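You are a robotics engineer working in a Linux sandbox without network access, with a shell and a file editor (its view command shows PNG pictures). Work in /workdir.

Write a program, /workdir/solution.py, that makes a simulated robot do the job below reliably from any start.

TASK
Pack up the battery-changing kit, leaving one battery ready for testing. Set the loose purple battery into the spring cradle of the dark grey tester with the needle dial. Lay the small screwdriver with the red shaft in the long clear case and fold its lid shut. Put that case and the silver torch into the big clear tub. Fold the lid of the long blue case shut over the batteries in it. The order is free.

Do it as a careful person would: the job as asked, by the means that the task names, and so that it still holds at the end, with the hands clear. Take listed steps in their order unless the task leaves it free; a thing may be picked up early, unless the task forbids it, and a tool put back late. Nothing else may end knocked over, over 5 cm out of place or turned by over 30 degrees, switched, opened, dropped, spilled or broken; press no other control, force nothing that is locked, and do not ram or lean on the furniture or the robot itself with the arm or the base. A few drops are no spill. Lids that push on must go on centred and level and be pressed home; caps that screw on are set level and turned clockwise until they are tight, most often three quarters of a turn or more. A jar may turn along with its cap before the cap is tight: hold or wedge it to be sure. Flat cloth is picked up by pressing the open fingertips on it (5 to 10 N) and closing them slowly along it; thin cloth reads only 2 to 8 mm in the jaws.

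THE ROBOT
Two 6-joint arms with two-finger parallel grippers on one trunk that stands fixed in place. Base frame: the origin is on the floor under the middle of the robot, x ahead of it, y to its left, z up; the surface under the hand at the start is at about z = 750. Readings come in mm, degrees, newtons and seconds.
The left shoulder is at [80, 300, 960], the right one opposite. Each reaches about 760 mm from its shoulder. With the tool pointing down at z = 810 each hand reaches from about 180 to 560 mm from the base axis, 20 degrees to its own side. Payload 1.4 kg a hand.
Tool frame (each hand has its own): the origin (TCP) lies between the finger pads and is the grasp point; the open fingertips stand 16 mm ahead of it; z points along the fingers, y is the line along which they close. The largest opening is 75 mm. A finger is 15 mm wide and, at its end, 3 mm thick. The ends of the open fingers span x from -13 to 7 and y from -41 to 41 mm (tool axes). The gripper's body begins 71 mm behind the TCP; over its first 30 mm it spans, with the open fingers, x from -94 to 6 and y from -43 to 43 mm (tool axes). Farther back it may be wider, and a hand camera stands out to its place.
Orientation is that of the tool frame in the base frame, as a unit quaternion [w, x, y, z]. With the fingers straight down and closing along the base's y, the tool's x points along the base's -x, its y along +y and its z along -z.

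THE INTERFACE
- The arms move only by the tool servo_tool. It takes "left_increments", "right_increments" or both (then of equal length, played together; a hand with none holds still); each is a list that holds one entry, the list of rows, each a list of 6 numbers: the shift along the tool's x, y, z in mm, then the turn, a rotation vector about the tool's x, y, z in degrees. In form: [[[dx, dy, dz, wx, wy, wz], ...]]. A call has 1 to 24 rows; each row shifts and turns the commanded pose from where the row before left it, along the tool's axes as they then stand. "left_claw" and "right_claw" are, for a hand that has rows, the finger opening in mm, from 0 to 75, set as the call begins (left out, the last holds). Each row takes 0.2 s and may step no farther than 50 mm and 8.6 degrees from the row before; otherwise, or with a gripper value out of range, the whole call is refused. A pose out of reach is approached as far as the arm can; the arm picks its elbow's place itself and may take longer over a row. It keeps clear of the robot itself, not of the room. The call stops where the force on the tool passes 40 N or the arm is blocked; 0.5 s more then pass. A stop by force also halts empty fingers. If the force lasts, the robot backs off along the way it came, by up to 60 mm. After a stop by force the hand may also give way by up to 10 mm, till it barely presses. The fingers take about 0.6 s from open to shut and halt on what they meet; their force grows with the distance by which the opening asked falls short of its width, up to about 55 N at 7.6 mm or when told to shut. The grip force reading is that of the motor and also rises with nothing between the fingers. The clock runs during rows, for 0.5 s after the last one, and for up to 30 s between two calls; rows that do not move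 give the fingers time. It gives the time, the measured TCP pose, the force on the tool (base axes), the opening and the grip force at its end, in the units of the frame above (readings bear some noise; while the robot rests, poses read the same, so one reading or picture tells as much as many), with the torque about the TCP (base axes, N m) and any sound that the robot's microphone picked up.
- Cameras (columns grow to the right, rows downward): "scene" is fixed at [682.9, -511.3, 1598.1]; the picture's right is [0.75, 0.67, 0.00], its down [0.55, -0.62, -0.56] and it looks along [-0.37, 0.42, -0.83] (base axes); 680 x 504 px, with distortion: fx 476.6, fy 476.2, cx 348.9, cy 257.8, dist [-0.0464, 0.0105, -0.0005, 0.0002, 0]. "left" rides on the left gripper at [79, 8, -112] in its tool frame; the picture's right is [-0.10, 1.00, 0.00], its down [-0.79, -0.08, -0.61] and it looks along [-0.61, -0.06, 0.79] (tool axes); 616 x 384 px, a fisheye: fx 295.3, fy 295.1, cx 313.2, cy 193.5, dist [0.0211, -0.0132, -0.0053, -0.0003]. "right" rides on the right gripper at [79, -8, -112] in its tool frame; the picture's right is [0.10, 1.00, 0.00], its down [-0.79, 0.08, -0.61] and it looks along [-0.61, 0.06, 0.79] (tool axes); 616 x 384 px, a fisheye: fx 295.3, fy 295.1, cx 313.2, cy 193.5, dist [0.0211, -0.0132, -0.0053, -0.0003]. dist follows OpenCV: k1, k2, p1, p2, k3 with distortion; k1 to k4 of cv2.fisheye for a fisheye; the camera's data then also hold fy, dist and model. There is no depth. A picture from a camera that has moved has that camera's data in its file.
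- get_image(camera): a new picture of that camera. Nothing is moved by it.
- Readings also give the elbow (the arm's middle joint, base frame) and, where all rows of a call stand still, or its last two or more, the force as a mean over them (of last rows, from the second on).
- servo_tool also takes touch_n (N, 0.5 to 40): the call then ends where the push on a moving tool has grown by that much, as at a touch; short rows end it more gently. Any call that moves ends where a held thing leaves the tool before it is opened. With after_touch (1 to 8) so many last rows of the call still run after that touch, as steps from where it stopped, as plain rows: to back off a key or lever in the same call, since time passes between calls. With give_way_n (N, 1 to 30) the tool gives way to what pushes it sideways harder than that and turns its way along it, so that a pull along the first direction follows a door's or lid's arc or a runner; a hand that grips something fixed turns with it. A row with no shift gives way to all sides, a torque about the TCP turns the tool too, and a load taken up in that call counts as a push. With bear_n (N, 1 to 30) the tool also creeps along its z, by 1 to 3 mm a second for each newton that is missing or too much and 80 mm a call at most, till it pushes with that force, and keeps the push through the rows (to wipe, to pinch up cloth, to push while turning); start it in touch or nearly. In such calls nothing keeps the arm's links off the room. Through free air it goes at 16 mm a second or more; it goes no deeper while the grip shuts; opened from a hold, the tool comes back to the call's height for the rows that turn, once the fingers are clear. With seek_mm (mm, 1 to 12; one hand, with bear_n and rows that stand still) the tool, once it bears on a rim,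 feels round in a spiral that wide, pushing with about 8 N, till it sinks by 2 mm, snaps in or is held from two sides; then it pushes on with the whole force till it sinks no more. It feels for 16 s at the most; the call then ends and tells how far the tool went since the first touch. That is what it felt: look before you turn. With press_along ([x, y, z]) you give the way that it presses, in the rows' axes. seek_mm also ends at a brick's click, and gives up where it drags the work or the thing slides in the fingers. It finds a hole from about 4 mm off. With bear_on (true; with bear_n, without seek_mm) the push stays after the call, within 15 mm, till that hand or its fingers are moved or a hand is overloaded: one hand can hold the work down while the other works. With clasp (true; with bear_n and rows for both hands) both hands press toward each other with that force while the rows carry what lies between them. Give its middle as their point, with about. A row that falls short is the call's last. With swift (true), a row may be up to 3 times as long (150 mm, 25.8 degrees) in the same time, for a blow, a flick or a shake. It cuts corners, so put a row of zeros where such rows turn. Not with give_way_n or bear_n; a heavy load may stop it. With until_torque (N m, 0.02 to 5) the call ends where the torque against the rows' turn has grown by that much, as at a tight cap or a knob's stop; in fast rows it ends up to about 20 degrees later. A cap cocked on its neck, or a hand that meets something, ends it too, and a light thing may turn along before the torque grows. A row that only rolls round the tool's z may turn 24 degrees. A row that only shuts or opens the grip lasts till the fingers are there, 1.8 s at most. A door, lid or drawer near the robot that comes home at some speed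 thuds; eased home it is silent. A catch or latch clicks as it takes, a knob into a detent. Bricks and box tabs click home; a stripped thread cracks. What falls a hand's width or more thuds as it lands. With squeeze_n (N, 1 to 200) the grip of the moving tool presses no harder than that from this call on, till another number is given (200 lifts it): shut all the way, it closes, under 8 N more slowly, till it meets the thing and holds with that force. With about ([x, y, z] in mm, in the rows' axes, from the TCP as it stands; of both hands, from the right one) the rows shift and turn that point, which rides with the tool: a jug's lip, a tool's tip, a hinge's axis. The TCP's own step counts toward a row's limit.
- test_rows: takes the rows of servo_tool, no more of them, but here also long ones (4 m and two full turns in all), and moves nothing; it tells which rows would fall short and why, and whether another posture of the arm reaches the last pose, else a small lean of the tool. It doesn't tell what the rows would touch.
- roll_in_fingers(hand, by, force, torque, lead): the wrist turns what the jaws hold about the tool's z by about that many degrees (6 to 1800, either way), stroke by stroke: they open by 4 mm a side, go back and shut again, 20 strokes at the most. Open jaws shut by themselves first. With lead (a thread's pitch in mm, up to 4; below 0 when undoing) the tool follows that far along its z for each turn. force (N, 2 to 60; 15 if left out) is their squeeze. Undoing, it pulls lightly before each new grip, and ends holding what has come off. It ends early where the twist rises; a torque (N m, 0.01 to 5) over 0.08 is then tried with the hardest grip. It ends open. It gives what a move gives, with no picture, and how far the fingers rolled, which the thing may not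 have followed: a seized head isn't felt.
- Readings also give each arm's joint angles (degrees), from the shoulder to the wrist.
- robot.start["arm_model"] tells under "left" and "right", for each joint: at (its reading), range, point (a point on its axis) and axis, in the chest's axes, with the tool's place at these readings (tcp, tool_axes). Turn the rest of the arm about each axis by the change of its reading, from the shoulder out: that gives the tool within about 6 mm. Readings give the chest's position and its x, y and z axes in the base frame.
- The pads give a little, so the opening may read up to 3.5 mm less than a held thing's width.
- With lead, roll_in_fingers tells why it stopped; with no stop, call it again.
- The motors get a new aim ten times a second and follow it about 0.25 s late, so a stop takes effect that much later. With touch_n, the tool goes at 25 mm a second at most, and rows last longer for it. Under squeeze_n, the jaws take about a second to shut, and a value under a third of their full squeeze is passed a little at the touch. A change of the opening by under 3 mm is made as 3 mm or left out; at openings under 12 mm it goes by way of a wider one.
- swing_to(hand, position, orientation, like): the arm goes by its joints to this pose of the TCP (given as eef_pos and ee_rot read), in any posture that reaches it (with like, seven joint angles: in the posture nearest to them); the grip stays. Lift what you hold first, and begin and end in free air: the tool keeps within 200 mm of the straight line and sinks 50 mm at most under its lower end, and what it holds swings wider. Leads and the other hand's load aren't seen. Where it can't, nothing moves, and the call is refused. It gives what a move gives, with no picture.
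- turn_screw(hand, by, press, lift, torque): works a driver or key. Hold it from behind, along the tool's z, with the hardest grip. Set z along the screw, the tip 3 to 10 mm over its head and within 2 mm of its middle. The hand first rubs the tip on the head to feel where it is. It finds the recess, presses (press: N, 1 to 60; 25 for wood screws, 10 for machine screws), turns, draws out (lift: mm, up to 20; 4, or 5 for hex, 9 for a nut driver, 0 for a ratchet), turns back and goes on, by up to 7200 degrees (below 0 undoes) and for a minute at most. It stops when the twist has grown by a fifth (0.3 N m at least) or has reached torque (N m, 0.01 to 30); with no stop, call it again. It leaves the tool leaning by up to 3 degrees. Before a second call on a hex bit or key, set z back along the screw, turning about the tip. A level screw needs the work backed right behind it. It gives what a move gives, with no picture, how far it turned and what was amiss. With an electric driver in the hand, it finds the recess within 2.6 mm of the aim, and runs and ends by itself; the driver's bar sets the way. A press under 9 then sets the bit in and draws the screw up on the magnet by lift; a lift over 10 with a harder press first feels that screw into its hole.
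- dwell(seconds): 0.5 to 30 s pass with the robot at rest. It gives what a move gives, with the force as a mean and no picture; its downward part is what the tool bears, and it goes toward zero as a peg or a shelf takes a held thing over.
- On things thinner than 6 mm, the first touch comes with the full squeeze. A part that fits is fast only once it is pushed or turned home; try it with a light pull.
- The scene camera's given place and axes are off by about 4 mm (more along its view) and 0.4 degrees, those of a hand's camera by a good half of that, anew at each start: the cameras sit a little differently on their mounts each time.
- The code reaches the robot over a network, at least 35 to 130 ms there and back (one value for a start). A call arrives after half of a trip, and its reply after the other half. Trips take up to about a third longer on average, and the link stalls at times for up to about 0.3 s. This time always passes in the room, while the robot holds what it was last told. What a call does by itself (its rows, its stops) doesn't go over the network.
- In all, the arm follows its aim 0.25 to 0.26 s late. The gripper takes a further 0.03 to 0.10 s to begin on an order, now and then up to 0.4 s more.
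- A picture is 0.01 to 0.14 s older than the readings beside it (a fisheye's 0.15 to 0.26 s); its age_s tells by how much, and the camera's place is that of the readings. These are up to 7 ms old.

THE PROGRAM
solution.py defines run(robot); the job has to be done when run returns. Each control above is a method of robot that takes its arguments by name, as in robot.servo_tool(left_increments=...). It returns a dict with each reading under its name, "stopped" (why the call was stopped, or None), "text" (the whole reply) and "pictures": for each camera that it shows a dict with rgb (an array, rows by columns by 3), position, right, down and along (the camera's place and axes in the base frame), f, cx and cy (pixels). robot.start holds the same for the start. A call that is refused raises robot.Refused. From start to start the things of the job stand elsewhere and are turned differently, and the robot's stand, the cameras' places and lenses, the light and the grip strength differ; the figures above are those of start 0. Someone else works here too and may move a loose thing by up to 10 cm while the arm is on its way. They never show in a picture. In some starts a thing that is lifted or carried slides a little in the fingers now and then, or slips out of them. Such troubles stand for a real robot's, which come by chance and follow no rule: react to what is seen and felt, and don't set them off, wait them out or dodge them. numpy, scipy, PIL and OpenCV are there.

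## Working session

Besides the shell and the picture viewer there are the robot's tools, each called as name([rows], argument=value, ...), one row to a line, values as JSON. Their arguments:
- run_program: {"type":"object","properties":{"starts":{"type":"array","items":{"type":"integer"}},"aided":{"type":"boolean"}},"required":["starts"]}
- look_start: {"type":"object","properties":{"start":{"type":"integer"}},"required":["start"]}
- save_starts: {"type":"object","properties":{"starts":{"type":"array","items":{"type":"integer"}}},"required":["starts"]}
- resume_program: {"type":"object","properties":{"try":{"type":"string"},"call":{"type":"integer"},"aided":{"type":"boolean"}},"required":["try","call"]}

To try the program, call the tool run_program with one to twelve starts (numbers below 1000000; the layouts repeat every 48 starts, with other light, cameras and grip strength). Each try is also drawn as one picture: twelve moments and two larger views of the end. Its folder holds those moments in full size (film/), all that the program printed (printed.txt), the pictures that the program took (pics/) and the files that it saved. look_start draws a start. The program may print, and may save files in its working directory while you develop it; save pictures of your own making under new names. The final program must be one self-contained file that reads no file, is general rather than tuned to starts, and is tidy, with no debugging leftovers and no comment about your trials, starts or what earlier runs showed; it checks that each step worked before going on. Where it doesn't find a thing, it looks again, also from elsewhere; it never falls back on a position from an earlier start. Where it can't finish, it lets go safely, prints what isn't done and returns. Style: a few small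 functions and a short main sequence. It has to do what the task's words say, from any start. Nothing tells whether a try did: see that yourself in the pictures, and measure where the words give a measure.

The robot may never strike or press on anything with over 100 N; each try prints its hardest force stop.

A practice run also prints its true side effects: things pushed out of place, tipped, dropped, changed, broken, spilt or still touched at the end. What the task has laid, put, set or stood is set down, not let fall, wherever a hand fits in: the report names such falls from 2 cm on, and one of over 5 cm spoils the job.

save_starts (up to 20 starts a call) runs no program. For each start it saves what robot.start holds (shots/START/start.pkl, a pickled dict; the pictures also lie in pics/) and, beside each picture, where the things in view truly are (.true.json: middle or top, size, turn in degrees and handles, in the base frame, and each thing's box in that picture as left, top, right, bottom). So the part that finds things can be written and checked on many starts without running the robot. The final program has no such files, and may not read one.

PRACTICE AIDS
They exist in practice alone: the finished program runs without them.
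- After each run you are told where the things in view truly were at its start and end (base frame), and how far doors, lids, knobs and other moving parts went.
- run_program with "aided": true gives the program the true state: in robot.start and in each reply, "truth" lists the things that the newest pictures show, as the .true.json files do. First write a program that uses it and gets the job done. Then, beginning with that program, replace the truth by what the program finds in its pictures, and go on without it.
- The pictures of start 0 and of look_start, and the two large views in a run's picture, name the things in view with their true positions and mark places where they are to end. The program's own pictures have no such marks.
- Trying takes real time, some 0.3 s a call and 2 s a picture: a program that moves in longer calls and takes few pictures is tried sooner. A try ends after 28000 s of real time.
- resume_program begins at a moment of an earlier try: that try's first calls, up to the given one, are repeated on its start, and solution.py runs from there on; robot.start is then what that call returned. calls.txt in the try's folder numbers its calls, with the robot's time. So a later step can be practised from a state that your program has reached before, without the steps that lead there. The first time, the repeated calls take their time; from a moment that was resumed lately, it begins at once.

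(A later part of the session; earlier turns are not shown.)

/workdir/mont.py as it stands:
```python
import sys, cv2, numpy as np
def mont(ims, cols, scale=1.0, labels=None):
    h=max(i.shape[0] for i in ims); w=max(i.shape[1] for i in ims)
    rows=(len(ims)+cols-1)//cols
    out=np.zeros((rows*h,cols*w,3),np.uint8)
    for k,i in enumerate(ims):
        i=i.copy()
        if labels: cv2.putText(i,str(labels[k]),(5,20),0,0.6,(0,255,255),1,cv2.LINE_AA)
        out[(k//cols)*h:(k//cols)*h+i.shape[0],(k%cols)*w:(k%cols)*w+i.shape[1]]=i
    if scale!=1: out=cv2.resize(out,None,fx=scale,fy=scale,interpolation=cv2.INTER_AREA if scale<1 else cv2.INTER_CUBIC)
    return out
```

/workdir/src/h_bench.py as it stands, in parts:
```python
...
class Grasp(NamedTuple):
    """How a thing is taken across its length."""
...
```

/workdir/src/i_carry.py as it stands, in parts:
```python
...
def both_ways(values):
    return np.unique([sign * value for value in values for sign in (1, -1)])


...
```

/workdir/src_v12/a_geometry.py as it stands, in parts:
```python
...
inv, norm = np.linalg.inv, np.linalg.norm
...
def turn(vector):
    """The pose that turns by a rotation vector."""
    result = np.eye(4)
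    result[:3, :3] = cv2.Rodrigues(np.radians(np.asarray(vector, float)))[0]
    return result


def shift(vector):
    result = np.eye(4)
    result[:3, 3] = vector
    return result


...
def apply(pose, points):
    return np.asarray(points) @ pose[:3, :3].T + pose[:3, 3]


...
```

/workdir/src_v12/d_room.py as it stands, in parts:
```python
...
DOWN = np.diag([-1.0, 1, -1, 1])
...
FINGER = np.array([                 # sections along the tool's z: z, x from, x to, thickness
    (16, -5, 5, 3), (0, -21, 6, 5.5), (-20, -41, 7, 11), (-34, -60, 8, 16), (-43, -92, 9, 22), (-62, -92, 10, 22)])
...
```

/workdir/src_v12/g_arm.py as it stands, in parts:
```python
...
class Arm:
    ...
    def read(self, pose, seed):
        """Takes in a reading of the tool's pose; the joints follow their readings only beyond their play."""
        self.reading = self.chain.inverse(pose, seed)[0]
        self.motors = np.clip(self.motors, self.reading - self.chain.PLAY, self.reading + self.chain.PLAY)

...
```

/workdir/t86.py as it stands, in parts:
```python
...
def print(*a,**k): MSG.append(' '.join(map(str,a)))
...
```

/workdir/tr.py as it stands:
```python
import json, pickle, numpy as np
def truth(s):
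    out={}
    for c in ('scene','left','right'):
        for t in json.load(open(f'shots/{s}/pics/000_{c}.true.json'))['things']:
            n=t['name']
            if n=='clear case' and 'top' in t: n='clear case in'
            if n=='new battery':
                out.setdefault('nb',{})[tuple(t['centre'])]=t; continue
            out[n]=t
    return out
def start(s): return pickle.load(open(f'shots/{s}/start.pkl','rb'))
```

```bash
cd /workdir && cat src/e_things.py src/g_arm.py
```

```text
# ---------------------------------------------------------------- what the things look like

class Paint(NamedTuple):
    """A colour: its ranges of red, blue and light, and the mix of channels in which its rim shows."""
    low: tuple
    high: tuple
    contrast: tuple


WOOD = Paint((-0.16, -0.4, -1.3), (0.16, 0.12, 0.6), ())
CLEAR = Paint((-0.13, 0.12, -0.6), (0.0, 0.4, 0.7), (-3, -1, 4, 0, 0, 0))
BLUISH = Paint((-0.35, 0.15, -0.7), (-0.08, 0.55, 0.5), (-3, 0, 3, 0, 0, 0))
PAST_BLUISH = BLUISH._replace(contrast=(3, 0, -3, 0, 0, 0))
TEAL = Paint((-0.7, 0.25, -0.8), (-0.22, 0.7, 0.3), (-2, 0, 2, 0, 0, 0))
SILVER = Paint((-0.2, 0.24, -0.8), (-0.04, 0.48, 2), (0, 0, 0, -1.5, 1.5, 0))
PALE = SILVER._replace(contrast=(0, 1, 0, 0, 0, 0))
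PURPLE = Paint((0.02, 0.45, -1.3), (0.5, 1.2, 0.4), (0, -1.5, 1.5, 0, 0, 0))
WHITE = Paint((-0.25, 0.2, -0.2), (0.05, 0.5, 2), (0.3, 0.4, 0.3, 0, 0, 0))
RED = Paint((0.25, -0.15, -1.6), (2, 0.5, 0.2), (2, -2, 0, 0, 0, 0))
SLATE = Paint((-0.7, 0.3, -2.2), (-0.1, 1.0, -0.35), (-1, -0.5, 0.5, 0, 0, 0))
YELLOW = Paint((-0.1, -2, -0.8), (0.5, -0.3, 1), (1, 0.5, -1.5, 0, 0, 0))


def rod(*rings):
    """The rings of a round part along x, each given by its x, radius and height."""
    around = np.linspace(0, 2 * np.pi, 24, endpoint=False)
    return np.vstack([np.c_[x + 0 * around, r * np.cos(around), z + r * np.sin(around)] for x, r, z in rings])


def rod_bulk(*rings):
    """Points all over such a round part."""
    xs, radii, heights = np.transpose(rings)
    return rod(*((x, np.interp(x, xs, radii), np.interp(x, xs, heights)) for x in np.arange(xs[0], xs[-1] + 1, 6)))[::2]


def plate(xs, ys, z, corner=0.0):
    """The rim of a level rectangle with round corners."""
    around = np.radians(np.arange(7.5, 360, 15))
    x, y = np.cos(around), np.sin(around)
    return np.c_[np.where(x > 0, xs[1] - corner, xs[0] + corner) + corner * x,
                 np.where(y > 0, ys[1] - corner, ys[0] + corner) + corner * y, z + 0 * x]


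class Kind(NamedTuple):
    """A kind of thing: convex parts with their paints, and points that fill it.

    Its frame stands on the table under its middle, with x along its length.
    """
    parts: list
    bulk: np.ndarray
    symmetry: int = 360     # the turn after which it looks the same
    marks: list = None      # level patches of paint to spot it by, where its parts won't do
    sleeved: bool = False   # whether its parts are round bands whose paint leaves their ends bare


def hinge(width, height, angle):
    """The pose of a case's lid, turned open about the upper edge of its +y side."""
    return shift([0, width / 2, height]) @ turn(-angle * X) @ shift([0, -width / 2, -height])


def case_kind(paint, length, width, height, angle):
    xs, ys = np.array([-length, length]) / 2, np.array([-width, width]) / 2
    inset, lid = np.array([3, -3]), hinge(width, height, angle)
    tray = np.vstack([plate(xs + inset, ys + inset, 0, 4), plate(xs, ys, height, 6)])
    cover = apply(lid, np.vstack([plate(xs, ys, height, 6), plate(xs + inset / 2, ys + inset / 2, height + 7, 5)]))
    edge = apply(lid, lattice(xs + 2 * inset, [ys[0], ys[0] + 3], [height, height + 7]))
    parts = [(tray, paint), (cover, paint), (edge, paint)] if angle else [(np.vstack([tray, cover]), paint)]
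    walls = block((xs[0], ys[0], 0), (xs[1], ys[1], height))
    walls = walls[(abs(walls[:, 0]) > xs[1] - 1) | (abs(walls[:, 1]) > ys[1] - 1)]
    bulk = np.vstack([walls, apply(lid, block((xs[0], ys[0], height), (xs[1], ys[1], height + 7), 7))])
    return Kind(parts, bulk, 360 if angle else 180)


BATTERY = Kind([(rod((-24.5, 7, 7), (9.5, 7, 7)), PURPLE), (rod((9.5, 7, 7), (23, 7, 7)), PALE)],
               rod_bulk((-24, 7, 7), (24, 7, 7)), sleeved=True)
TESTER = Kind([(np.vstack([plate((-42.2, 36.4), (-13, 89.3), z, 2) for z in (0, 22.4)]), SLATE),
               (plate((-34.8, 29), (43, 81.7), 22.7), WHITE),
               (np.vstack([plate((-9.6, 3.6), (17.4, 30.6), z, 6.6) for z in (23, 27)]), YELLOW)],
              np.vstack([block((-43, 14, 0), (37, 90, 22.5)), block((-43, -14, 0), (-32, 14, 22.5)),
                         block((26, -14, 0), (37, 14, 24)), plate((-9.6, 3.6), (17.4, 30.6), 27, 6.6)]))
SCREWDRIVER = Kind([(rod((-64, 6, 6.5), (12, 6, 6.5)), CLEAR), (rod((13, 2.5, 6.5), (56, 2.3, 6.5)), RED)],
                   rod_bulk((-69, 6.5, 6.5), (12, 6.5, 6.5), (15, 3, 6.5), (69, 3, 6.5)))
TORCH = Kind([(rod((-81, 14, 14), (26, 15, 19.5)), SILVER),
              (rod((26, 15, 19.5), (44, 21, 20.5), (83, 21.7, 22)), SILVER)],
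             rod_bulk((-84, 14, 14), (26, 15, 19.5), (44, 21, 21), (84, 22, 22)))
TUB = Kind([(np.vstack([rounded_square(136.6, 90.5), rounded_square(136.2, 102.6), rounded_square(111.5, 7.4)]), BLUISH),
            (rounded_square(123.2, 102.7), PAST_BLUISH)],
           np.vstack([rounded_square(103 + 0.18 * z, z, 150) for z in range(8, 117, 6)] +
                     [rounded_square(half, z, 150) for half, z in ((136, 91), (136, 97), (136, 103), (130, 109), (128, 116))]),
           180, [(rounded_square(half, z, stretch=1), BLUISH) for half, z in ((110, 6), (135, 100))])
CLEAR_SIZE, BLUE_SIZE = (212, 68, 19), (200, 74, 20)
CLEAR_OPEN, CLEAR_SHUT = (case_kind(CLEAR, *CLEAR_SIZE, angle) for angle in (95, 0))
BLUE_OPEN, BLUE_SHUT = (case_kind(TEAL, *BLUE_SIZE, angle) for angle in (90, 0))
# ---------------------------------------------------------------- moving an arm

class Arm:
    """Moves one hand to true poses, making up for the friction in its soft joints."""
    FRICTION = np.array([0.36, 0.65, 0.3, 0.22, 0.38, 0.3])     # degrees that a joint trails its aim

    def __init__(self, robot, side):
        self.robot, self.side, self.chain = robot, side, Chain(robot.start, side)
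        self.motors = self.chain.home
        self.note(robot.start)
        self.aim = self.motors = self.reading
        self.adrift = False
        self.way_out = [shift(40 * Z) @ self.pose]
        self.take(None)

    def take(self, thing, hold=None):
        self.held, self.hold = thing, hold
        self.load, self.weight = (thing.as_load(hold), thing.grasp.weight * Z) if thing else (NOTHING, 0 * Z)

    def inward(self, pose):
        """The level direction from a pose to the arm's foot."""
        return unit((self.chain.points[0] - pose[:3, 3]) * [1, 1, 0])

    def note(self, reply):
        w, *xyz = reply[f"{self.side}_ee_rot"]
        pose = frame(Rotation.from_quat([*xyz, w]).as_matrix().T, reply[f"{self.side}_eef_pos"])
        self.read(pose, np.array(reply[f"{self.side}_joint angles"])[self.chain.used])
        self.gap, self.reply = reply[f"{self.side}_finger_gap"], reply

    def read(self, pose, seed):
        """Takes in a reading of the tool's pose; the joints follow their readings only beyond their play."""
        self.reading = self.chain.inverse(pose, seed)[0]
        self.motors = np.clip(self.motors, self.reading - self.chain.PLAY, self.reading + self.chain.PLAY)

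    @property
    def links(self):
        return self.motors + self.chain.sag(self.motors)

    @property
    def pose(self):
        return self.chain.true_pose(self.links, self.chain.errors)

    def body(self):
        """The arm, its hand and its load as balls in the base frame."""
        joints = self.chain.forward(self.motors)[1]
        links = np.linspace(joints[:-1], joints[1:], 10).reshape(-1, 3)
        return np.vstack([balls(links, 55), placed(self.pose, np.vstack([hand_shape(int(self.gap)), self.load]))])

    def rows(self, start, end):
        step = inv(self.chain.forward(start)[0]) @ self.chain.forward(end)[0]
        if norm(step[:3, 3]) < 49 and norm(angles(step)) < 8.5:
            return [np.r_[step[:3, 3], angles(step)].tolist()]
        return self.rows(start, (start + end) / 2) + self.rows((start + end) / 2, end)

    def send(self, aims, claw=None, **options):
        rows = [row for start, end in zip([self.aim, *aims], aims) for row in self.rows(start, end)]
        if claw is not None:
            options[f"{self.side}_claw"] = float(claw)
        for aim in aims:
            self.motors = np.clip(self.motors, aim - self.FRICTION - 0.2, aim + self.FRICTION + 0.2)
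        for first in range(0, len(rows), 24):
            self.note(self.robot.servo_tool(**{f"{self.side}_increments": [rows[first:first + 24]]}, **options))
            hitch = self.reply["stopped"] or ("out of reach" in self.reply["text"] and "a pose is out of reach")
            if hitch:
                break
        self.aim, self.adrift = (self.reading, True) if hitch else (aims[-1], self.adrift)
        self.check_load()
        if hitch and "left the tool" in hitch:
            self.send(aims[np.argmin(norm(np.subtract(aims, self.reading), axis=1)):])
        elif hitch:
            raise Trouble(f"the {self.side} arm stopped: {hitch}")

    def check_load(self):
        if self.held and self.gap < self.held.grasp.width - 7:
            thing = self.held
            thing.lay(self.pose @ self.hold, TABLE)
            thing.known = False
            self.take(None)
            raise Trouble(f"the {thing.name} slipped out of the fingers")

    def resting_aim(self):
        """The aim that just bears the load where the arm stands."""
        return self.motors + self.chain.strain(self.motors, self.weight)

    def drive(self, targets, rest=0, forces=None, **options):
        """Takes the motors through the targets, aiming ahead of them by their friction and by the force to bear with at each."""
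        lag, aims = np.clip(self.aim - self.resting_aim(), -self.FRICTION - 0.6, self.FRICTION + 0.6), []
        for start, end, force in zip([self.motors, *targets], targets, forces or itertools.repeat(0 * Z)):
            lag = np.clip(lag + 4 * (end - start), np.minimum(lag, -self.FRICTION), np.maximum(lag, self.FRICTION))
            aims.append(end + lag + self.chain.strain(end, force + self.weight))
        self.send(aims + aims[-1:] * rest, **options)

    def follow(self, poses, **options):
        targets = [self.motors]
        for pose in poses:
            targets.append(self.chain.motors_for(pose, targets[-1])[0])
        self.drive(targets[1:], **options)

    def slide(self, goal, pace=20, **options):
        """Goes straight to a pose; pace is the length of a row."""
        self.follow(between(self.pose, goal, pace), **options)
        if norm(difference(goal, self.pose)[:3]) > 12:
            raise Trouble(f"something is in the way of the {self.side} hand")

    def settle(self, goal, tolerance=1.5, tries=4):
        """Corrects what is left of the way to a pose, and gives how far off the hand has stayed."""
        for _ in range(tries):
            miss = difference(goal, self.pose)
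            if norm(miss[:3]) < tolerance and norm(miss[3:]) < 1.5:
                break
            self.follow([goal])
        return norm(difference(goal, self.pose)[:3])

    def press(self, pose, force):
        """Goes to a pose and bears there with a force; gives how far above the pose the hand has stayed."""
        motors = self.chain.motors_for(pose, self.motors)[0]
        strain = self.chain.strain(motors, force)
        end = motors + strain + np.clip(strain, -self.FRICTION, self.FRICTION)
        self.send([self.aim + share * (end - self.aim) for share in (0.35, 0.7, 1, 1, 1)])
        return self.pose[2, 3] - pose[2, 3]

    def relax(self):
        """Stops pushing on whatever the hand touches."""
        if abs(self.aim - self.resting_aim()).max() > 0.25:
            self.send([self.resting_aim()] * 2)

    def swing(self, end, **options):
        """Goes through free air to the motors' angles, lifting the shoulder on the way if the hand would dip."""
        self.withdraw()
        if self.adrift:
            self.anchor()
        shape = np.vstack([hand_shape(75), self.load])

        def path(shares, lift):
            return self.motors + np.outer(shares, end - self.motors) - np.outer(np.sin(np.pi * shares), [0, lift, 0, 0, 0, 0])

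        for lift in range(0, 30, 3):
            poses = [self.chain.true_pose(q + self.chain.sag(q), self.chain.errors) for q in path(np.linspace(0, 1, 11), lift)]
            heights = [lowest(pose, shape) for pose in poses]
            if min(heights) > min(FREE_AIR, heights[0], heights[-1]) - 5:
                break
        steps = np.array([difference(*pair) for pair in zip(poses, poses[1:])])
        count = int(10 * max(norm(steps[:, :3], axis=1).max() / 42, norm(steps[:, 3:], axis=1).max() / 8)) + 1
        paces = np.cumsum([0.4] + [1] * count + [0.4])
        self.drive(path(paces / paces[-1], lift), rest=2, **options)
        if abs(end - self.motors).max() > 6:
            raise Trouble(f"the {self.side} arm fell short of a pose")

    def anchor(self):
        """Gives the arm a known aim again: the sum of its rows drifts, and a stop takes the aim away."""
        self.aim, self.adrift = self.resting_aim(), False
        pose = self.chain.forward(self.aim)[0]
        *xyz, w = Rotation.from_matrix(pose[:3, :3]).as_quat().tolist()
        self.note(self.robot.swing_to(hand=self.side, position=pose[:3, 3].tolist(), orientation=[w, *xyz],
                                      like=self.reply[f"{self.side}_joint angles"]))

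    def withdraw(self, **options):
        """Goes back up to free air the way it came down."""
        if self.way_out:
            stations = [self.pose] + self.way_out
            self.way_out = stations[-1:]
            legs = zip(stations, stations[1:], (12, 25, 25))
            self.follow([pose for leg in legs for pose in between(*leg)], **options)
            self.way_out = []

    def set_jaws(self, opening, **options):
        self.relax()
        self.send([self.aim], claw=opening, **options)
```

```bash
cd /workdir && cat src/j_steps.py src/k_main.py
```

```text
# ---------------------------------------------------------------- the steps of the job

CASE_FLOOR, TUB_FLOOR, CRADLE_FLOOR = TABLE + 4, TABLE + 7, TABLE + 10
PLATE, SEAT = 25, 17        # in the tester's frame: the x of the plus contact and the z of a seated battery's axis
TILT = 18                   # of the battery as its plus end goes in
ASTRIDE = Grasp((0,), 7, 21, 9, 9, 9, (0, 10, 19, 27, 35, 43))      # the fingertips on the battery's shoulders


def either_end(pose):
    return [pose, pose @ turn(180 * Z)]


def stow(bench, thing, holder, half_size, choose_spots):
    """Lays a thing into a holder of the given half length and width, unless it lies there already."""
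    def inside():
        return np.all(abs(apply(inv(holder.pose), thing.points())[:, :2]) < half_size)

    bench.locate(holder, thing)
    if not inside():
        spots = choose_spots(bench)
        put_down(bench, take_up(bench, thing, spots), spots, holder)
    if not inside():
        raise Trouble(f"the {thing.name} does not lie in the {holder.name}")
    holder.contents.append(thing)


def screwdriver_spots(bench):
    poses = [(cost, pose) for cost, y in ((0, -8), (0.7, -14)) for pose in either_end(bench.clear_case.pose @ shift([0, y, 4]))]
    return Spots(poses, CASE_FLOOR, bench.room(bench.screwdriver))


def stow_screwdriver(bench):
    stow(bench, bench.screwdriver, bench.clear_case, (106, 34), screwdriver_spots)
    bench.things.remove(bench.screwdriver)


class Stroke(NamedTuple):
    """A route to behind an open lid, and the poses that lead from there down onto the shut lid."""
    cost: float
    arm: Arm
    route: Route
    arc: np.ndarray


def plan_stroke(bench, case, size):
    _, width, height = size
    tips = np.array([apply(case.pose @ hinge(width, height, angle), [0, 13 - width / 2, height + 10])
                     for angle in np.linspace(120, 0, 13)])
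    hand, room, others = hand_shape(0), bench.room(), bench.room(case)

    def rate(option, budget):
        arm, yaw, lean = option
        bearing = heading(tips[6] - arm.chain.points[0])
        arc = np.array([shift(tip) for tip in tips - tips[6]]) @ leaning(arm.chain, tips[6], bearing + yaw, lean) @ shift(-15 * Z)
        cost = max(arm.chain.reach(pose)[1] for pose in arc[4::4]) + others.crowding(arc, hand).max()
        route = route_to(arm.chain, arc[0], hand, room, budget - cost) if cost < budget else None
        return route and Stroke(cost + route.cost, arm, route, arc)

    return cheapest([((lean / 15) ** 2 + abs(yaw) / 100, (arm, yaw, lean)) for arm in bench.arms
                     for yaw in both_ways((0, 35, 70, 100)) for lean in (0, 10, 20, 30, 40)], rate, BUDGET)


def shut_lid(bench, case, size, shut):
    bench.locate(case)
    stroke = plan_stroke(bench, case, size)
    if not stroke:
        raise Trouble(f"neither hand can get behind the lid of the {case.name}")
    arm = stroke.arm
    arc = approach(bench, arm, case, stroke.route, close_look=False, claw=0) @ inv(stroke.arc[0]) @ stroke.arc
    arm.slide(arc[0], pace=12)
    arm.way_out = [raised(arc[-1], hand_shape(0), FREE_AIR)]
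    arm.follow(arc[1:])
    latched = "click" in arm.reply["text"] or any(
        arm.press(shift(-4 * Z) @ arc[-1], -force * Z) < 1 or "click" in arm.reply["text"] for force in (4, 8, 12))
    arm.way_out = [shift(30 * Z) @ arc[-1], stroke.route.top]
    arm.withdraw(rest=2)
    arm.set_jaws(75)
    views = [bench.look(arm), bench.overlook()]
    case.kind = max(case.kind, shut, key=lambda kind: fit_outline(kind, case.pose, views).agreement)
    case.known = case.find(views[:1])
    if case.kind is not shut or not latched:
        raise Trouble(f"the lid of the {case.name} is not shut")


def shut_clear_case(bench):
    shut_lid(bench, bench.clear_case, CLEAR_SIZE, CLEAR_SHUT)


def shut_blue_case(bench):
    shut_lid(bench, bench.blue_case, BLUE_SIZE, BLUE_SHUT)


RIM = Grasp((0,), 108, 0, 14, 40, 40, (0, 6, 12))


def drag_tub(bench, move):
    """Slides the tub over the table by its rim."""
    tub, rim = bench.tub, Thing("tub", TUB, 0, RIM)
    put_back(bench)
    side = min((tub.pose @ turn(angle * Z) for angle in range(0, 360, 90)), key=lambda side: side[0, 1])
    plan = plan_pick(bench, rim, side @ shift([0, 109, 0]) @ turn(-10 * X), bench.room())
    arm, goal = plan.arm, approach(bench, plan.arm, tub, plan.route, close_look=False, claw=RIM.opening)
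    arm.slide(goal, pace=8)
    arm.settle(goal)
    arm.set_jaws(0, squeeze_n=15)
    arm.way_out = [shift(move) @ pose for pose in arm.way_out]
    try:
        arm.slide(shift(move) @ goal, pace=6, rest=2)
    finally:
        arm.set_jaws(RIM.opening)
        tub.move_to(arm.pose @ inv(goal) @ tub.pose, dragged=True)
        tub.lay(tub.pose, TABLE)
        tub.known = False
    bench.locate(tub)


def reach_tub(bench, plan):
    """Gives the outcome of plan(); if there is none, first slides the tub nearer, or else out of the way."""
    tub, here, outcome = bench.tub, bench.tub.pose, plan()
    room, shape = bench.room(tub, *tub.contents), balls(tub.kind.bulk, 4)
    arm = min(bench.arms, key=lambda arm: norm(arm.chain.points[0] - here[:3, 3]))
    for length, angle in itertools.product((30, 55, 80, 105), (0, 25, -25, 50, -50, 180, 120, -120)):
        move = apply(turn(angle * Z), length * arm.inward(here))
        if not outcome and room.clearance(between(here, shift(move) @ here, 15), shape).min() > 0:
            tub.move_to(shift(0.8 * move) @ here)
            helps = plan()
            tub.move_to(here)
            if helps:
                drag_tub(bench, move)
                outcome = plan()
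                break
    if not outcome:
        raise Trouble("neither hand reaches into the tub")
    return outcome


def return_tub(bench):
    if norm(bench.tub.drift) > 35:
        drag_tub(bench, -bench.tub.drift)


def case_spots(bench, side):
    poses = [(cost, pose) for cost, y in ((0, -12), (3, -24))
             for pose in either_end(bench.tub.pose @ turn(side * Z) @ shift([0, y, 7]))]
    return Spots(poses, TUB_FLOOR, bench.room(bench.clear_case))


def side_of(tub, pose):
    """The turn of the tub's frame in which a thing with the given pose lies along x and toward -y."""
    lengthwise = 90 * round(heading((inv(tub.pose) @ pose)[:3, 0]) / 90)
    return min((lengthwise, lengthwise + 180), key=lambda side: apply(inv(tub.pose @ turn(side * Z)), pose[:3, 3])[1])


def torch_spots(bench, case_pose):
    """Places on the tub's floor beside a case that has the given pose."""
    case, tub, side = bench.clear_case, bench.tub, side_of(bench.tub, case_pose)
    poses = [(abs(x) / 30, pose) for x in (-14, 0, 14) for y in (44, 54, 64)
             for pose in either_end(tub.pose @ turn(side * Z) @ shift([x, y, 7]))]
    others = [thing.points() for thing in bench.things if thing not in (case, bench.torch) and thing.known]
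    return Spots(poses, TUB_FLOOR, Room(others + [apply(case_pose, case.kind.bulk)]))


class Side(NamedTuple):
    cost: float
    angle: float


def choose_case_spots(bench):
    """The case's places on that side of the tub which also leaves a good way in for the torch."""
    def rate(side, budget):
        spots = case_spots(bench, side)
        first = plan_carry(bench, bench.clear_case, spots, budget)
        second = first and plan_carry(bench, bench.torch, torch_spots(bench, spots.poses[0][1]), budget - first.cost)
        return second and Side(first.cost + second.cost, side)

    if bench.torch in bench.tub.contents:
        side = side_of(bench.tub, bench.torch.pose) + 180
        reach_tub(bench, lambda: can_carry(bench, bench.clear_case, case_spots(bench, side)))
    else:
        bench.locate(bench.torch)
        side = reach_tub(bench, lambda: cheapest([(0, 90), (0, 270), (3, 0), (3, 180)], rate, 1.4 * BUDGET)).angle
    return case_spots(bench, side)


def choose_torch_spots(bench):
    reach_tub(bench, lambda: can_carry(bench, bench.torch, torch_spots(bench, bench.clear_case.pose)))
    return torch_spots(bench, bench.clear_case.pose)


def stow_case(bench):
    stow(bench, bench.clear_case, bench.tub, (125, 125), choose_case_spots)


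def stow_torch(bench):
    stow(bench, bench.torch, bench.tub, (125, 125), choose_torch_spots)


def in_cradle(tester, x, z, tilt, y=0.0):
    """The battery's pose with the middle of its plus end at x, y and z and its minus end raised by tilt."""
    return tester.pose @ shift([x, y, z]) @ turn(tilt * Y) @ shift([-25, 0, -7])


def off_seat(bench):
    """How far the battery's minus and plus ends are from their seats, along the tester's axes."""
    ends = apply(inv(bench.tester.pose) @ bench.battery.pose, [[-25, 0, 7], [25, 0, 7]])
    return ends - [[PLATE - 50, 0, SEAT], [PLATE, 0, SEAT]]


def between_contacts(bench):
    return np.all(abs(off_seat(bench)) < [[4, 6, 13], [4, 6, 10]])


def past_spring(bench):
    return between_contacts(bench) and off_seat(bench)[0, 2] < 8


def on_cradle(bench):
    return np.all(abs(off_seat(bench)) < 18) and not any(arm.held is bench.battery for arm in bench.arms)


def rises_freely(bench, arm, move):
    """Lifts the hand a little out of the cradle and tells whether the tester stayed; if not, goes back down."""
    start, before = arm.pose, bench.look(arm)
    arm.slide(shift(move) @ start, pace=3, rest=5)
    if not came_along(apply(bench.tester.pose, block((-50, -22, 20), (50, 18, 20), 1)), before, bench.look(arm)):
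        return True
    arm.slide(start, pace=3, rest=5)
    return False


def slip_out(bench, arm):
    """Lets go of the battery and draws the fingers out gently, as one of them may stick between it and a rail."""
    if arm.held:
        let_go(arm, CRADLE_FLOOR + 2)
    elif arm.gap > bench.battery.grasp.width - 3:       # the battery has forced its way between the fingertips
        arm.set_jaws(bench.battery.grasp.release)
    arm.send(6 * [arm.aim])
    fingers = arm.pose[:3, 2]
    for steep in (0.5, 0, 1.5, 0):
        if rises_freely(bench, arm, 18 * unit(steep * Z - fingers)):
            break
    arm.way_out[0] = shift(15 * unit(Z - fingers)) @ arm.pose
    arm.withdraw()


def meet_plate(bench, arm, grip):
    """Slides the battery along the cradle till it nudges the plate; gives the grip, corrected if it has slid in the fingers."""
    tester = bench.tester
    for lift in (2, 3.5, 3.5, 2, 2):
        before = tester.pose
        arm.slide(in_cradle(tester, PLATE + 2, SEAT + lift, TILT) @ grip, pace=3, rest=2)
        bench.confirm(tester, [bench.look(arm)])
        touched = apply(inv(before), tester.pose[:3, 3])[0] > 0.8
        beyond = apply(inv(tester.pose) @ arm.pose @ inv(grip), [25, 0, 7])[0] - PLATE
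        if touched and abs(beyond) < 2:
            return grip
        if touched or beyond > 1:
            grip = shift(beyond * X) @ grip
    raise Trouble("the battery does not get to the plate")


def insert_battery(bench):
    """Sets the battery's plus end against the cradle's plate and levels it, which pushes the spring back."""
    battery, tester = bench.battery, bench.tester
    if norm(tester.drift) > 38:
        raise Trouble("another try would push the tester out of its place")
    entry = PLATE - 6, SEAT + 3, TILT
    spots = Spots([(0, in_cradle(tester, *entry))], CRADLE_FLOOR, bench.room(battery),
                  in_cradle(tester, PLATE + 6, SEAT + 2, 3), ((0, 42), (2, 36)), station=-6)
    arm = take_up(bench, battery, spots)
    goal = bring(bench, arm, spots, tester)
    grip = inv(in_cradle(tester, *entry)) @ goal
    arm.slide(shift(7 * Z) @ goal, pace=8)
    arm.settle(shift(7 * Z) @ goal)
    arm.slide(goal, pace=3)
    arm.settle(goal, tolerance=2, tries=2)
    grip = meet_plate(bench, arm, grip)
    push = apply(tester.pose, [0.15, 0.15 * np.sign(goal[:3, 2] @ tester.pose[:3, 1]), -1]) - tester.pose[:3, 3]
    levelling = [in_cradle(tester, PLATE + 1, SEAT, tilt) @ grip for tilt in (TILT, TILT, 16, 14, 12, 10, 8, 7)]
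    arm.follow(levelling, forces=[force * push for force in (1, 2, 3, 4, 5, 6, 6, 6)], rest=2)
    for _ in range(4):
        if arm.pose[2, 3] > levelling[-1][2, 3] - 1.5:
            arm.send(3 * [arm.aim + arm.chain.strain(arm.motors, 2 * push)])
    slip_out(bench, arm)


def free_battery(bench):
    """Lays a battery that lies askew in the cradle back on the table, unless the spring has hold of it."""
    battery = bench.battery
    plan = plan_pick(bench, battery, battery.pose, bench.room(battery))
    pick(bench, battery, plan)
    if rises_freely(bench, plan.arm, 16 * Z):
        put_back(bench)
    else:
        slip_out(bench, plan.arm)


def plan_press(bench):
    """The best arm and route to bring the fingertips astride the battery in its seat."""
    seat = in_cradle(bench.tester, PLATE, SEAT, 0)
    return plan_pick(bench, Thing("cradle", BATTERY, 0, ASTRIDE), seat, bench.room(bench.battery))


def inspect_cradle(bench):
    """Finds the battery in pictures from two sides, which tell its height too."""
    tester, battery, plan, views = bench.tester, bench.battery, plan_press(bench), []
    arm, top = plan.arm, plan.route.top
    bench.use(arm)
    for distance in (130, 0):
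        arm.swing(arm.chain.motors_for(shift(distance * arm.inward(top)) @ top)[0], claw=75)
        views.append(bench.look(arm))
    tester.known, battery.known = tester.find(views), battery.find(views, freedoms=LOOSE)
    if not (tester.known and battery.known):
        raise Trouble("the battery is not to be seen in the tester")
    if between_contacts(bench):
        at_plate = shift(-off_seat(bench)[1, 0] * tester.pose[:3, 0]) @ battery.pose
        battery.pose = fit_outline(BATTERY, at_plate, views, LOOSE[1:], (5, 3, 3, 3)).pose


def press_battery(bench):
    """Presses the battery down with the fingertips astride it, nearer to its higher end; tells whether it felt seated."""
    plan, tester = plan_press(bench), bench.tester
    arm = plan.arm
    minus, plus = off_seat(bench)
    _, y, z = (minus + plus) / 2
    goal = approach(bench, arm, tester, plan.route, claw=ASTRIDE.opening)
    along, across = tester.pose[:3, 0], tester.pose[:3, 1]
    goal = shift(np.clip(1.5 * (plus[2] - minus[2]), -10, 10) * along + np.clip(y, -1.5, 1.5) * across) @ goal
    fingers = unit(goal[:3, 2] - along * (along @ goal[:3, 2]))
    astride = shift((y - np.clip(y, -1.5, 1.5)) * across + z * Z) @ goal
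    arm.slide(shift(-10 * fingers) @ astride, pace=8)
    arm.settle(shift(-10 * fingers) @ astride)
    arm.slide(astride, pace=4)
    above = arm.press(goal, 8 * unit(fingers / 2 - Z))
    arm.relax()
    slip_out(bench, arm)
    return -8 < above < 0


def load_battery(bench):
    battery, tester = bench.battery, bench.tester
    bench.locate(tester, battery)
    if on_cradle(bench) and not past_spring(bench):
        free_battery(bench)
    if not on_cradle(bench):
        insert_battery(bench)
    allowed = 1.0
    for _ in range(4):
        inspect_cradle(bench)
        heights = off_seat(bench)[:, 2]
        if not past_spring(bench):
            break
        if heights.mean() < allowed and heights.max() < allowed + 2.2:
            return
        allowed += 1.7 if press_battery(bench) else 0.4     # the pictures alone hardly tell the last millimetres
    raise Trouble("the battery does not sit in the cradle")
# ---------------------------------------------------------------- the job

JOB = {     # each step with its words and the step that it has to wait for
    Bench.survey: ("find the things", None),
    shut_blue_case: ("shut the blue case", Bench.survey),
    stow_screwdriver: ("lay the screwdriver in the clear case", Bench.survey),
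    shut_clear_case: ("shut the clear case", stow_screwdriver),
    load_battery: ("set the battery into the tester", Bench.survey),
    stow_case: ("put the clear case into the tub", shut_clear_case),
    stow_torch: ("put the torch into the tub", Bench.survey),
    return_tub: ("push the tub back to its place", Bench.survey),
}


def attempt(bench, step, tries=4):
    """Takes a step, beginning it anew after trouble, at last with empty hands; tells whether it got done."""
    for failures in range(tries):
        try:
            if failures > 1:
                put_back(bench)
            step(bench)
            return True
        except Exception as trouble:
            print(f"{step.__name__}: {trouble}")
    return False


def run(robot):
    bench, done = Bench(robot), {None}
    for step in 2 * list(JOB):
        if step not in done and JOB[step][1] in done:
            if attempt(bench, step):
                done.add(step)
            else:
                attempt(bench, put_back)
    attempt(bench, Bench.stand_clear)
    for step in JOB:
        if step not in done:
            print("Not done:", JOB[step][0])
```

```bash
cd /workdir && cat src/h_bench.py; cat t99.py; cat fake.py
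```

```text
# ---------------------------------------------------------------- the bench: both arms and the things

STRAY = 120     # the farthest that a thing may be found from its place after someone has moved it


class Grasp(NamedTuple):
    """How a thing is taken across its length."""
    stations: tuple     # where along it
    height: float       # of the gripped line above its underside
    depth: float        # how far ahead of the TCP that line lies
    width: float
    opening: float      # of the jaws as they come down round it
    release: float      # of the jaws as they let it go
    rolls: tuple        # how far the hand may lean sideways as it picks
    weight: float = 0   # in newtons
    keep_off: float = 0  # how far the fingers stay from its middle


class Thing:
    """A thing of the job; sure is the agreement from which a sighting of it counts."""

    def __init__(self, name, kind, sure, grasp=None):
        self.name, self.kind, self.sure, self.grasp = name, kind, sure, grasp
        self.pose, self.known, self.contents, self.vain_searches = None, False, [], 0
        self.drift = np.zeros(3)        # how far the robot's own work has shifted it
        self.doubted = None             # the pose at which it was last missed

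    def move_to(self, pose, dragged=False):
        """Notes a new pose; a leap that was not dragged is taken for someone else's doing."""
        for thing in self.contents:
            thing.move_to(pose @ inv(self.pose) @ thing.pose)
        if self.pose is not None and (dragged or norm(pose[:3, 3] - self.pose[:3, 3]) < 30):
            self.drift += pose[:3, 3] - self.pose[:3, 3]
        self.pose = pose

    def lay(self, line, base):
        """Notes that it lies on a floor of the given height, under the line along which it was held."""
        self.move_to(shift([*line[:2, 3], base]) @ turn(heading(line[:3, 0]) * Z))

    def find(self, views, area=None, margin=0.0, freedoms=FLAT):
        """Looks for it within the area, or else round its last place, and tells whether it was seen."""
        base, hints = (TABLE, []) if self.pose is None else (self.pose[2, 3], [self.pose])
        reach = STRAY + np.ptp(self.kind.bulk[:, 0]) / 2
        area = area or (self.pose[:2, 3] - reach, self.pose[:2, 3] + reach)
        sighting = search(self.kind, views, area, base, hints, freedoms)
        if sighting.agreement < self.sure + margin:
            return False
        self.move_to(sighting.pose)
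        self.known = True
        return True

    def find_in_place(self, views):
        """Tells whether it can be made out just where it is expected."""
        sighting = fit_outline(self.kind, self.pose, views)
        if sighting.agreement > self.sure - 0.15:
            self.move_to(sighting.pose)
        return sighting.agreement > self.sure - 0.15

    def points(self):
        return apply(self.pose, self.kind.bulk)

    def near(self, pose):
        return pose is not None and norm(self.points() - apply(pose, self.kind.bulk), axis=1).max() < 15

    def as_load(self, hold):
        """Its shape in the frame of the tool that holds it."""
        corners = np.vstack([part[0] for part in self.kind.parts])
        return balls(apply(hold @ shift(-self.grasp.height * Z), np.vstack([corners[::3], self.kind.bulk[::13]])))


class Bench:
    LOOKOUTS = np.array([           # joint angles from which either hand overlooks its half of the table
        (8, 5, 105, 84, 90, 0), (48, 22, 84, 80, 80, 25), (25, 36, 64, 72, 100, -15),
        (3, 24, 86, 52, 90, -65), (-20, 16, 94, 78, 84, 5)])
    PARKED = np.array([-68, 21, 90, 68, 90, 0])

    def __init__(self, robot):
        self.robot, self.arms = robot, [Arm(robot, side) for side in ("left", "right")]
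        self.screwdriver = Thing("screwdriver", SCREWDRIVER, 0.65, Grasp((-15, -40), 6.5, 11, 13, 28, 23, (0, 10, 20)))
        self.torch = Thing("torch", TORCH, 0.45, Grasp((-20, -45, 5), 17, 3, 30, 46, 38, (0, 12, 24), 1.9))
        self.battery = Thing("battery", BATTERY, 0.6, Grasp((-15, -10, 0, 12), 7, 12.5, 14, 25, 19, (0, 10, 20, 30)))
        self.clear_case = Thing("clear case", CLEAR_OPEN, 0.5, Grasp((26, -26, 38, -38), 14, 8, 68, 75, 75, (0, 6, 12), 0.9, 18))
        self.blue_case = Thing("blue case", BLUE_OPEN, 0.5)
        self.tester = Thing("tester", TESTER, 0.55)
        self.tub = Thing("tub", TUB, 0.55)
        self.things = [value for value in vars(self).values() if isinstance(value, Thing)]
        self.calibration = self.area = self.at_work = None

    def survey(self):
        """Shows the table to both hands' cameras, calibrates the arms on these pictures and finds the things."""
        views = []
        for arm in self.arms[::-1]:
            own = [self.picture(arm)]
            for lookout in self.LOOKOUTS:
                arm.swing(lookout)
                own.append(self.picture(arm))
            arm.swing(self.PARKED)
            find_fingertips(arm.chain, own)
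            views += own
        views.append(self.picture())
        self.calibration = Calibration([arm.chain for arm in self.arms], views)
        self.area = work_area(views)
        for thing in self.things:
            thing.find(views, self.area)

    def use(self, arm):
        """Gets the other arm out of the way."""
        if self.at_work not in (arm, None):
            self.at_work.swing(self.PARKED)
        self.at_work = arm

    def stand_clear(self):
        self.use(None)

    def picture(self, arm=None):
        camera = arm.side if arm else "scene"
        picture = self.robot.get_image(camera=camera)["pictures"][camera]
        if not arm:
            return View(picture)
        arm.read(camera_pose(picture) @ inv(arm.chain.mount), arm.motors)
        return View(picture, arm.chain, arm.links, arm.gap)

    def look(self, arm):
        """A view from a hand's camera, which also serves to keep the calibration up to date."""
        view = self.picture(arm)
        self.calibration.add(view)
        if arm.held:
            view.hide(placed(arm.pose @ arm.hold @ shift(-arm.held.grasp.height * Z), balls(arm.held.kind.bulk, 4)))
        return view

    def overlook(self):
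        """A view from the scene camera."""
        view = self.picture()
        view.pose = self.calibration.survey[-1].pose
        for arm in self.arms:
            view.hide(arm.body())
        return view

    def locate(self, *needed):
        """Looks again for all things whose place is not known, since they may be needed or in the way."""
        for thing in self.things:
            if not thing.known and (thing in needed or thing.vain_searches < 2) and not self.seek(thing):
                thing.vain_searches += 1
        for thing in needed:
            if not thing.known:
                raise Trouble(f"the {thing.name} is nowhere to be seen")

    def seek(self, thing):
        """Looks for a thing from more and more places; after a vain search, a poorer sighting will do."""
        last_place = np.array([400, 1, TABLE]) if thing.pose is None else thing.pose[:3, 3]
        laden, views = [arm for arm in self.arms if arm.held], []
        for arm in laden or sorted(self.arms, key=lambda arm: norm(arm.chain.points[0] - last_place)):
            self.use(arm)
            for lookout in sorted(self.LOOKOUTS, key=lambda q: norm(arm.chain.forward(q)[0][:3, 3] - last_place)):
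                arm.swing(lookout, claw=None if arm.held else 75)
                views += [self.look(arm)]
                if len(views) > 1 and thing.find(views + [self.overlook()], self.area, margin=0.15):
                    return True
        return thing.find(views + [self.overlook()], self.area, margin=-0.1 if thing.vain_searches else 0)

    def confirm(self, thing, views):
        """Checks that a thing is still about where it was, and gives the small correction of its pose.

        It counts as merely hidden if the little that shows of it fits, or if it was missed here before and found again.
        """
        before, glimpse = thing.pose, fit_outline(thing.kind, thing.pose, views)
        hidden = (glimpse.agreement < thing.sure - 0.15 and glimpse.share > 0.7) or thing.near(thing.doubted)
        thing.known = (thing.find(views, margin=0 if hidden else -0.15) or hidden) and thing.near(before)
        if not thing.known:
            thing.doubted = before
            raise Trouble(f"the {thing.name} is not where it was")
        return thing.pose @ inv(before)

    def mind_others(self, views, *own):
        """Makes sure that none of the other things on the table has been moved, maybe into the way."""
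        for thing in self.things:
            if thing.known and thing not in own and thing.pose[2, 3] < TABLE + 1:
                before, agreement = thing.pose, fit_outline(thing.kind, thing.pose, views).agreement
                if agreement < thing.sure and thing.find(views, margin=max(0.65, agreement + 0.25) - thing.sure):
                    if 15 < norm(difference(thing.pose, before)[:3]) < STRAY:
                        raise Trouble(f"the {thing.name} has been moved")
                    thing.move_to(before)

    def room(self, *without):
        return Room([thing.points() for thing in self.things if thing.known and thing not in without])
# fuzz: the thing has rolled/slid till it touches a neighbour
src=open('t86.py').read()
old=src[src.index("    for _ in range(300):"):src.index("    b.things=keep; th.pose=new")]
new='''    for _ in range(60):
        a=rng.uniform(-1.3,1.3) if WHO=='torch' else rng.uniform(0,6.3); d=np.array([np.cos(a),np.sin(a),0]); spin=rng.uniform(-12,12); new=None
        trees=[(cKDTree(t.points()),t.name) for t in b.things if t is not th]
        for s in np.arange(0,90,1.0):
            p=shift(s*d)@th.pose@turn(spin*s/60*Z); gap=min((tr.query(apply(p,th.kind.bulk))[0].min(),nm) for tr,nm in trees)
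            if gap[0]<float(os.environ.get('GAP',2.5)): new=p; break
        if new is not None and new[0,3]>e+20: break
    else: return _p(n,' ok no move')
'''
exec(src.replace(old,new))
# a kinematic stand-in for the robot with perfect perception, to shake out code errors and plans
exec(open("dev.py").read())
class Fake:
    class Refused(Exception): pass
    def __init__(s,n):
        s.start=start(n); s.k={h:Chain(s.start,h) for h in ('left','right')}; s.q={h:k.home.copy() for h,k in s.k.items()}; s.gap={h:75 for h in s.k}; s.t=0; s.calls=0; s.bench=None
    def servo_tool(s,**k):
        r={'stopped':None,'text':''}; s.calls+=1
        for h,c in s.k.items():
            if h+'_increments' in k:
                rows=k[h+'_increments'][0]; assert 1<=len(rows)<=24; s.t+=0.2*len(rows)+0.6; p=c.forward(s.q[h])[0]
                for row in rows:
                    assert norm(row[:3])<=50 and norm(row[3:])<=8.6
                    p=p@step_pose(np.array(row)); s.q[h],miss=c.inverse(p,s.q[h])
                    if miss>3: print('   short',h,round(miss),s.q[h])
                if h+'_claw' in k:
                    s.gap[h]=k[h+'_claw']
                    if 'squeeze_n' in k: s.gap[h]=s.width
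            p=c.forward(s.q[h])[0]; x=Rotation.from_matrix(p[:3,:3]).as_quat()
            r.update({h+'_eef_pos':p[:3,3],h+'_ee_rot':[x[3],*x[:3]],h+'_joint angles':np.insert(s.q[h],2,0),h+'_finger_gap':s.gap[h],h+'_contact_force':[0,0,0],h+'_gripper_force':0})
        r['t']=s.t; return r
    def swing_to(s,hand,position,orientation,like): return s.servo_tool()
Arm.FRICTION=Arm.FRICTION*0; Chain.PLAY=Chain.PLAY*0
Bench.look=Bench.overlook=lambda s,arm=None:None
say=lambda *a:0
fit_outline=lambda kind,pose,*a:Sighting(pose,any(kind is k for k in (CLEAR_SHUT,BLUE_SHUT)))
_press=Arm.press
Arm.press=lambda s,p,f:min(_press(s,p,f*0),-4)
Chain.strain=lambda s,q,f:0*q
Thing.find=lambda s,*a,**k:True
Bench.mind_others=lambda *a:None
came_along=lambda *a:False
Thing.find_in_place=lambda *a:True
_pb=press_battery
def press_battery(b): _pb(b); b.battery.pose=in_cradle(b.tester,PLATE,SEAT,0)
def meet_plate(b,arm,grip): arm.slide(in_cradle(b.tester,PLATE,SEAT+1.5,TILT)@grip); return grip
_pick=pick
def pick(bench,thing,plan): bench.robot.width=thing.grasp.width; PICKS.append('%s:%s'%(thing.name[:5],plan.arm.side[0])); _pick(bench,thing,plan)
_drag=drag_tub
def drag_tub(b,m): b.robot.width=14; PICKS.append('DRAG%d'%norm(m)); _drag(b,m)
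Bench.seek=lambda s,t:setattr(t,'known',True) or True
_ap=approach
def approach(b,arm,thing,route,*a,**k): PICKS.append('%.0f'%route.cost); return _ap(b,arm,thing,route,*a,**k)
if __name__=='__main__':
  for n in (range(int(sys.argv[1]),48,2) if len(sys.argv)==2 else map(int,sys.argv[2:])):
    r=Fake(n); b=Bench(r); T=truth(n); PICKS=[]; t=time.time()
    for th,nm in zip(b.things,('small screwdriver','torch','doubtful battery','clear case','blue case','tester cradle','clear plastic tub')): th.pose=truepose(T[nm]); th.known=True
    for a in b.arms: a.chain.errors[16]=-1
    e=b.tester.pose[0,3]-369; b.area=(e,-720),(e+600,620)
    for a in b.arms:
        for l in [*b.LOOKOUTS,b.PARKED]: a.swing(l)
    t0=r.t; ok=[attempt(b,st,1) for st in (list(JOB)[1:] if not __import__("os").environ.get("TF") else [shut_blue_case,stow_screwdriver,shut_clear_case,stow_torch,stow_case,return_tub])]
    print(n,'ok' if all(ok) else ok,' '.join(PICKS),'sim %.0f+%.0f calls %d cpu %.1f'%(t0,r.t-t0,r.calls,time.time()-t),flush=True)
```

```bash
cd /workdir && cat > t100.py <<'E'
exec(open("dev.py").read())
zs=np.arange(16,-44,-4.0)
edge=np.array([[np.interp(-z,-FINGER[:,0],FINGER[:,i]),0,z] for z in zs for i in (1,2)])
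for name,grasp,zone in (('case',Grasp((26, -26, 38, -38), 14, 8, 68, 75, 75, (0, 6, 12), 0.9),(-18,18)),('torch',Grasp((-20, -45, 5), 17, 3, 30, 46, 38, (0, 12, 24), 1.9),(34,90))):
    for x, flip in itertools.product(grasp.stations,(0,180)):
        out=[]
        for pitch in both_ways((0, 11, 22, 32, 42)):
            hold = shift(grasp.depth * Z) @ inv(shift(x * X) @ turn(pitch * Y) @ turn(flip * Z) @ DOWN)
            covered = apply(inv(hold), [[5, 0, 16], [6, 0, 0], [-5, 0, 16], [-20, 0, 1]])[:, 0]
            old=covered.max()<zone[0] or covered.min()>zone[1]
            e=apply(inv(hold),edge); c=e[e[:,2]<13,0]
            new=c.max()<zone[0] or c.min()>zone[1]
            out.append('%d:%d%d[%.0f,%.0f]'%(pitch,old,new,c.min(),c.max()))
        print(name,x,flip,' '.join(out))
E
python3 t100.py; cat t86.py
```

```text
case 26 0 -42:00[8,36] -32:00[12,38] -22:00[14,40] -11:10[18,45] 0:11[20,51] 11:11[20,58] 22:11[18,81] 32:00[18,120] 42:00[17,119]
case 26 180 -42:00[-67,35] -32:00[-68,34] -22:00[-29,34] -11:00[-6,32] 0:00[1,32] 11:00[7,34] 22:00[12,38] 32:00[14,40] 42:00[16,44]
case -26 0 -42:00[-44,-16] -32:00[-40,-14] -22:00[-38,-12] -11:00[-34,-7] 0:00[-32,-1] 11:00[-32,6] 22:00[-34,29] 32:00[-34,68] 42:00[-35,67]
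case -26 180 -42:00[-119,-17] -32:00[-120,-18] -22:11[-81,-18] -11:11[-58,-20] 0:11[-51,-20] 11:10[-45,-18] 22:00[-40,-14] 32:00[-38,-12] 42:00[-36,-8]
case 38 0 -42:11[20,48] -32:11[24,50] -22:11[26,52] -11:11[30,57] 0:11[32,63] 11:11[32,70] 22:11[30,93] 32:11[30,132] 42:11[29,131]
case 38 180 -42:10[-55,47] -32:00[-56,46] -22:00[-17,46] -11:00[6,44] 0:00[13,44] 11:11[19,46] 22:11[24,50] 32:11[26,52] 42:11[28,56]
case -38 0 -42:11[-56,-28] -32:11[-52,-26] -22:11[-50,-24] -11:11[-46,-19] 0:00[-44,-13] 11:00[-44,-6] 22:00[-46,17] 32:00[-46,56] 42:10[-47,55]
case -38 180 -42:11[-131,-29] -32:11[-132,-30] -22:11[-93,-30] -11:11[-70,-32] 0:11[-63,-32] 11:11[-57,-30] 22:11[-52,-26] 32:11[-50,-24] 42:11[-48,-20]
torch -20 0 -42:11[-41,-7] -32:11[-36,-5] -22:11[-32,-2] -11:11[-28,3] 0:11[-26,9] 11:11[-27,20] 22:10[-30,72] 32:10[-31,72] 42:10[-32,69]
torch -20 180 -42:11[-109,-8] -32:11[-112,-9] -22:11[-112,-10] -11:11[-60,-13] 0:11[-49,-14] 11:11[-43,-12] 22:11[-38,-8] 32:11[-35,-4] 42:11[-33,1]
torch -45 0 -42:11[-66,-32] -32:11[-61,-30] -22:11[-57,-27] -11:11[-53,-22] 0:11[-51,-16] 11:11[-52,-5] 22:10[-55,47] 32:10[-56,47] 42:10[-57,44]
torch -45 180 -42:11[-134,-33] -32:11[-137,-34] -22:11[-137,-35] -11:11[-85,-38] 0:11[-74,-39] 11:11[-68,-37] 22:11[-63,-33] 32:11[-60,-29] 42:11[-58,-24]
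torch 5 0 -42:11[-16,18] -32:11[-11,20] -22:11[-7,23] -11:11[-3,28] 0:10[-1,34] 11:10[-2,45] 22:10[-5,97] 32:10[-6,97] 42:10[-7,94]
torch 5 180 -42:11[-84,17] -32:11[-87,16] -22:11[-87,15] -11:11[-35,12] 0:11[-24,11] 11:11[-18,13] 22:11[-13,17] 32:11[-10,21] 42:11[-8,26]
# fuzz: one thing stands elsewhere (moved by 50..100 mm, close to a neighbour); can its steps still be planned?
exec(open("fake.py").read().split("if __name__")[0])
import os,traceback
_p=print; MSG=[]
def print(*a,**k): MSG.append(' '.join(map(str,a)))
WHO=os.environ.get('WHO','torch'); REP=int(os.environ.get('REP',2)); seed=int(os.environ.get('SEED',0))
def flatgap(b,th,pose):
    return min((cKDTree(t.points()[:,:2]).query(apply(pose,th.kind.bulk)[:,:2])[0].min() if not inside(t,apply(pose,th.kind.bulk)) and not inside2(th,pose,t) else -1,t.name) for t in b.things if t is not th)
def hull(P): return cv2.convexHull(np.float32(P[:,:2]))
def inside(t,P): return cv2.intersectConvexConvex(hull(t.points()),hull(P))[0]>0
def inside2(*a): return False
def one(n,rng):
    global PICKS
    r=Fake(n); b=Bench(r); T=truth(n); PICKS=[]; MSG.clear(); t=time.time()
    for th,nm in zip(b.things,('small screwdriver','torch','doubtful battery','clear case','blue case','tester cradle','clear plastic tub')): th.pose=truepose(T[nm]); th.known=True
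    for a in b.arms: a.chain.errors[16]=-1; a.swing(b.PARKED)
    e=b.tester.pose[0,3]-369; b.area=(e,-720),(e+600,620)
    steps=list(JOB)[1:]
    first={'torch':stow_torch,'tub':stow_case,'clear case':stow_screwdriver,'battery':load_battery,'tester':load_battery,'screwdriver':stow_screwdriver,'blue case':shut_blue_case}[WHO]
    last={'torch':return_tub,'tub':return_tub,'clear case':stow_case,'battery':load_battery,'tester':load_battery,'screwdriver':stow_screwdriver,'blue case':shut_blue_case}[WHO]
    if first is not shut_blue_case: b.blue_case.kind=BLUE_SHUT
    if first in (stow_torch,stow_case,load_battery): b.clear_case.kind=CLEAR_SHUT; b.things.remove(b.screwdriver)
    if first in (stow_torch,stow_case): b.battery.pose=in_cradle(b.tester,PLATE,SEAT,0)
    if first is stow_torch: attempt(b,stow_case,1)
    th=next(t for t in b.things if t.name==WHO)
    keep=[t for t in b.things]; b.things=[t for t in b.things if t not in b.tub.contents]
    for _ in range(300):
        a=rng.uniform(0,6.3); mv=rng.uniform(50,100)*np.array([np.cos(a),np.sin(a),0]); new=shift(mv)@th.pose
        gap=flatgap(b,th,new)
        if gap[0]>0 and apply(new,th.kind.bulk)[:,0].min()>e+5: break
    else: return _p(n,' ok no move')
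    b.things=keep; th.pose=new
    ok=[]
    for st in steps[steps.index(first):steps.index(last)+1]:
        if st is load_battery and WHO=='clear case': b.battery.pose=in_cradle(b.tester,PLATE,SEAT,0); continue
        ok.append(attempt(b,st,3))
    _p(n,'ok' if all(ok) else 'BAD %s'%list(dict.fromkeys(MSG)),'to',new[:2,3].round(),'gap %.0f %s'%gap,' '.join(PICKS),'cpu %.0f'%(time.time()-t),flush=True)
for n in (range(int(sys.argv[1]),48,2) if len(sys.argv)==2 else map(int,sys.argv[2:])):
    for k in range(REP): one(n,np.random.default_rng([n,k,seed]))
```

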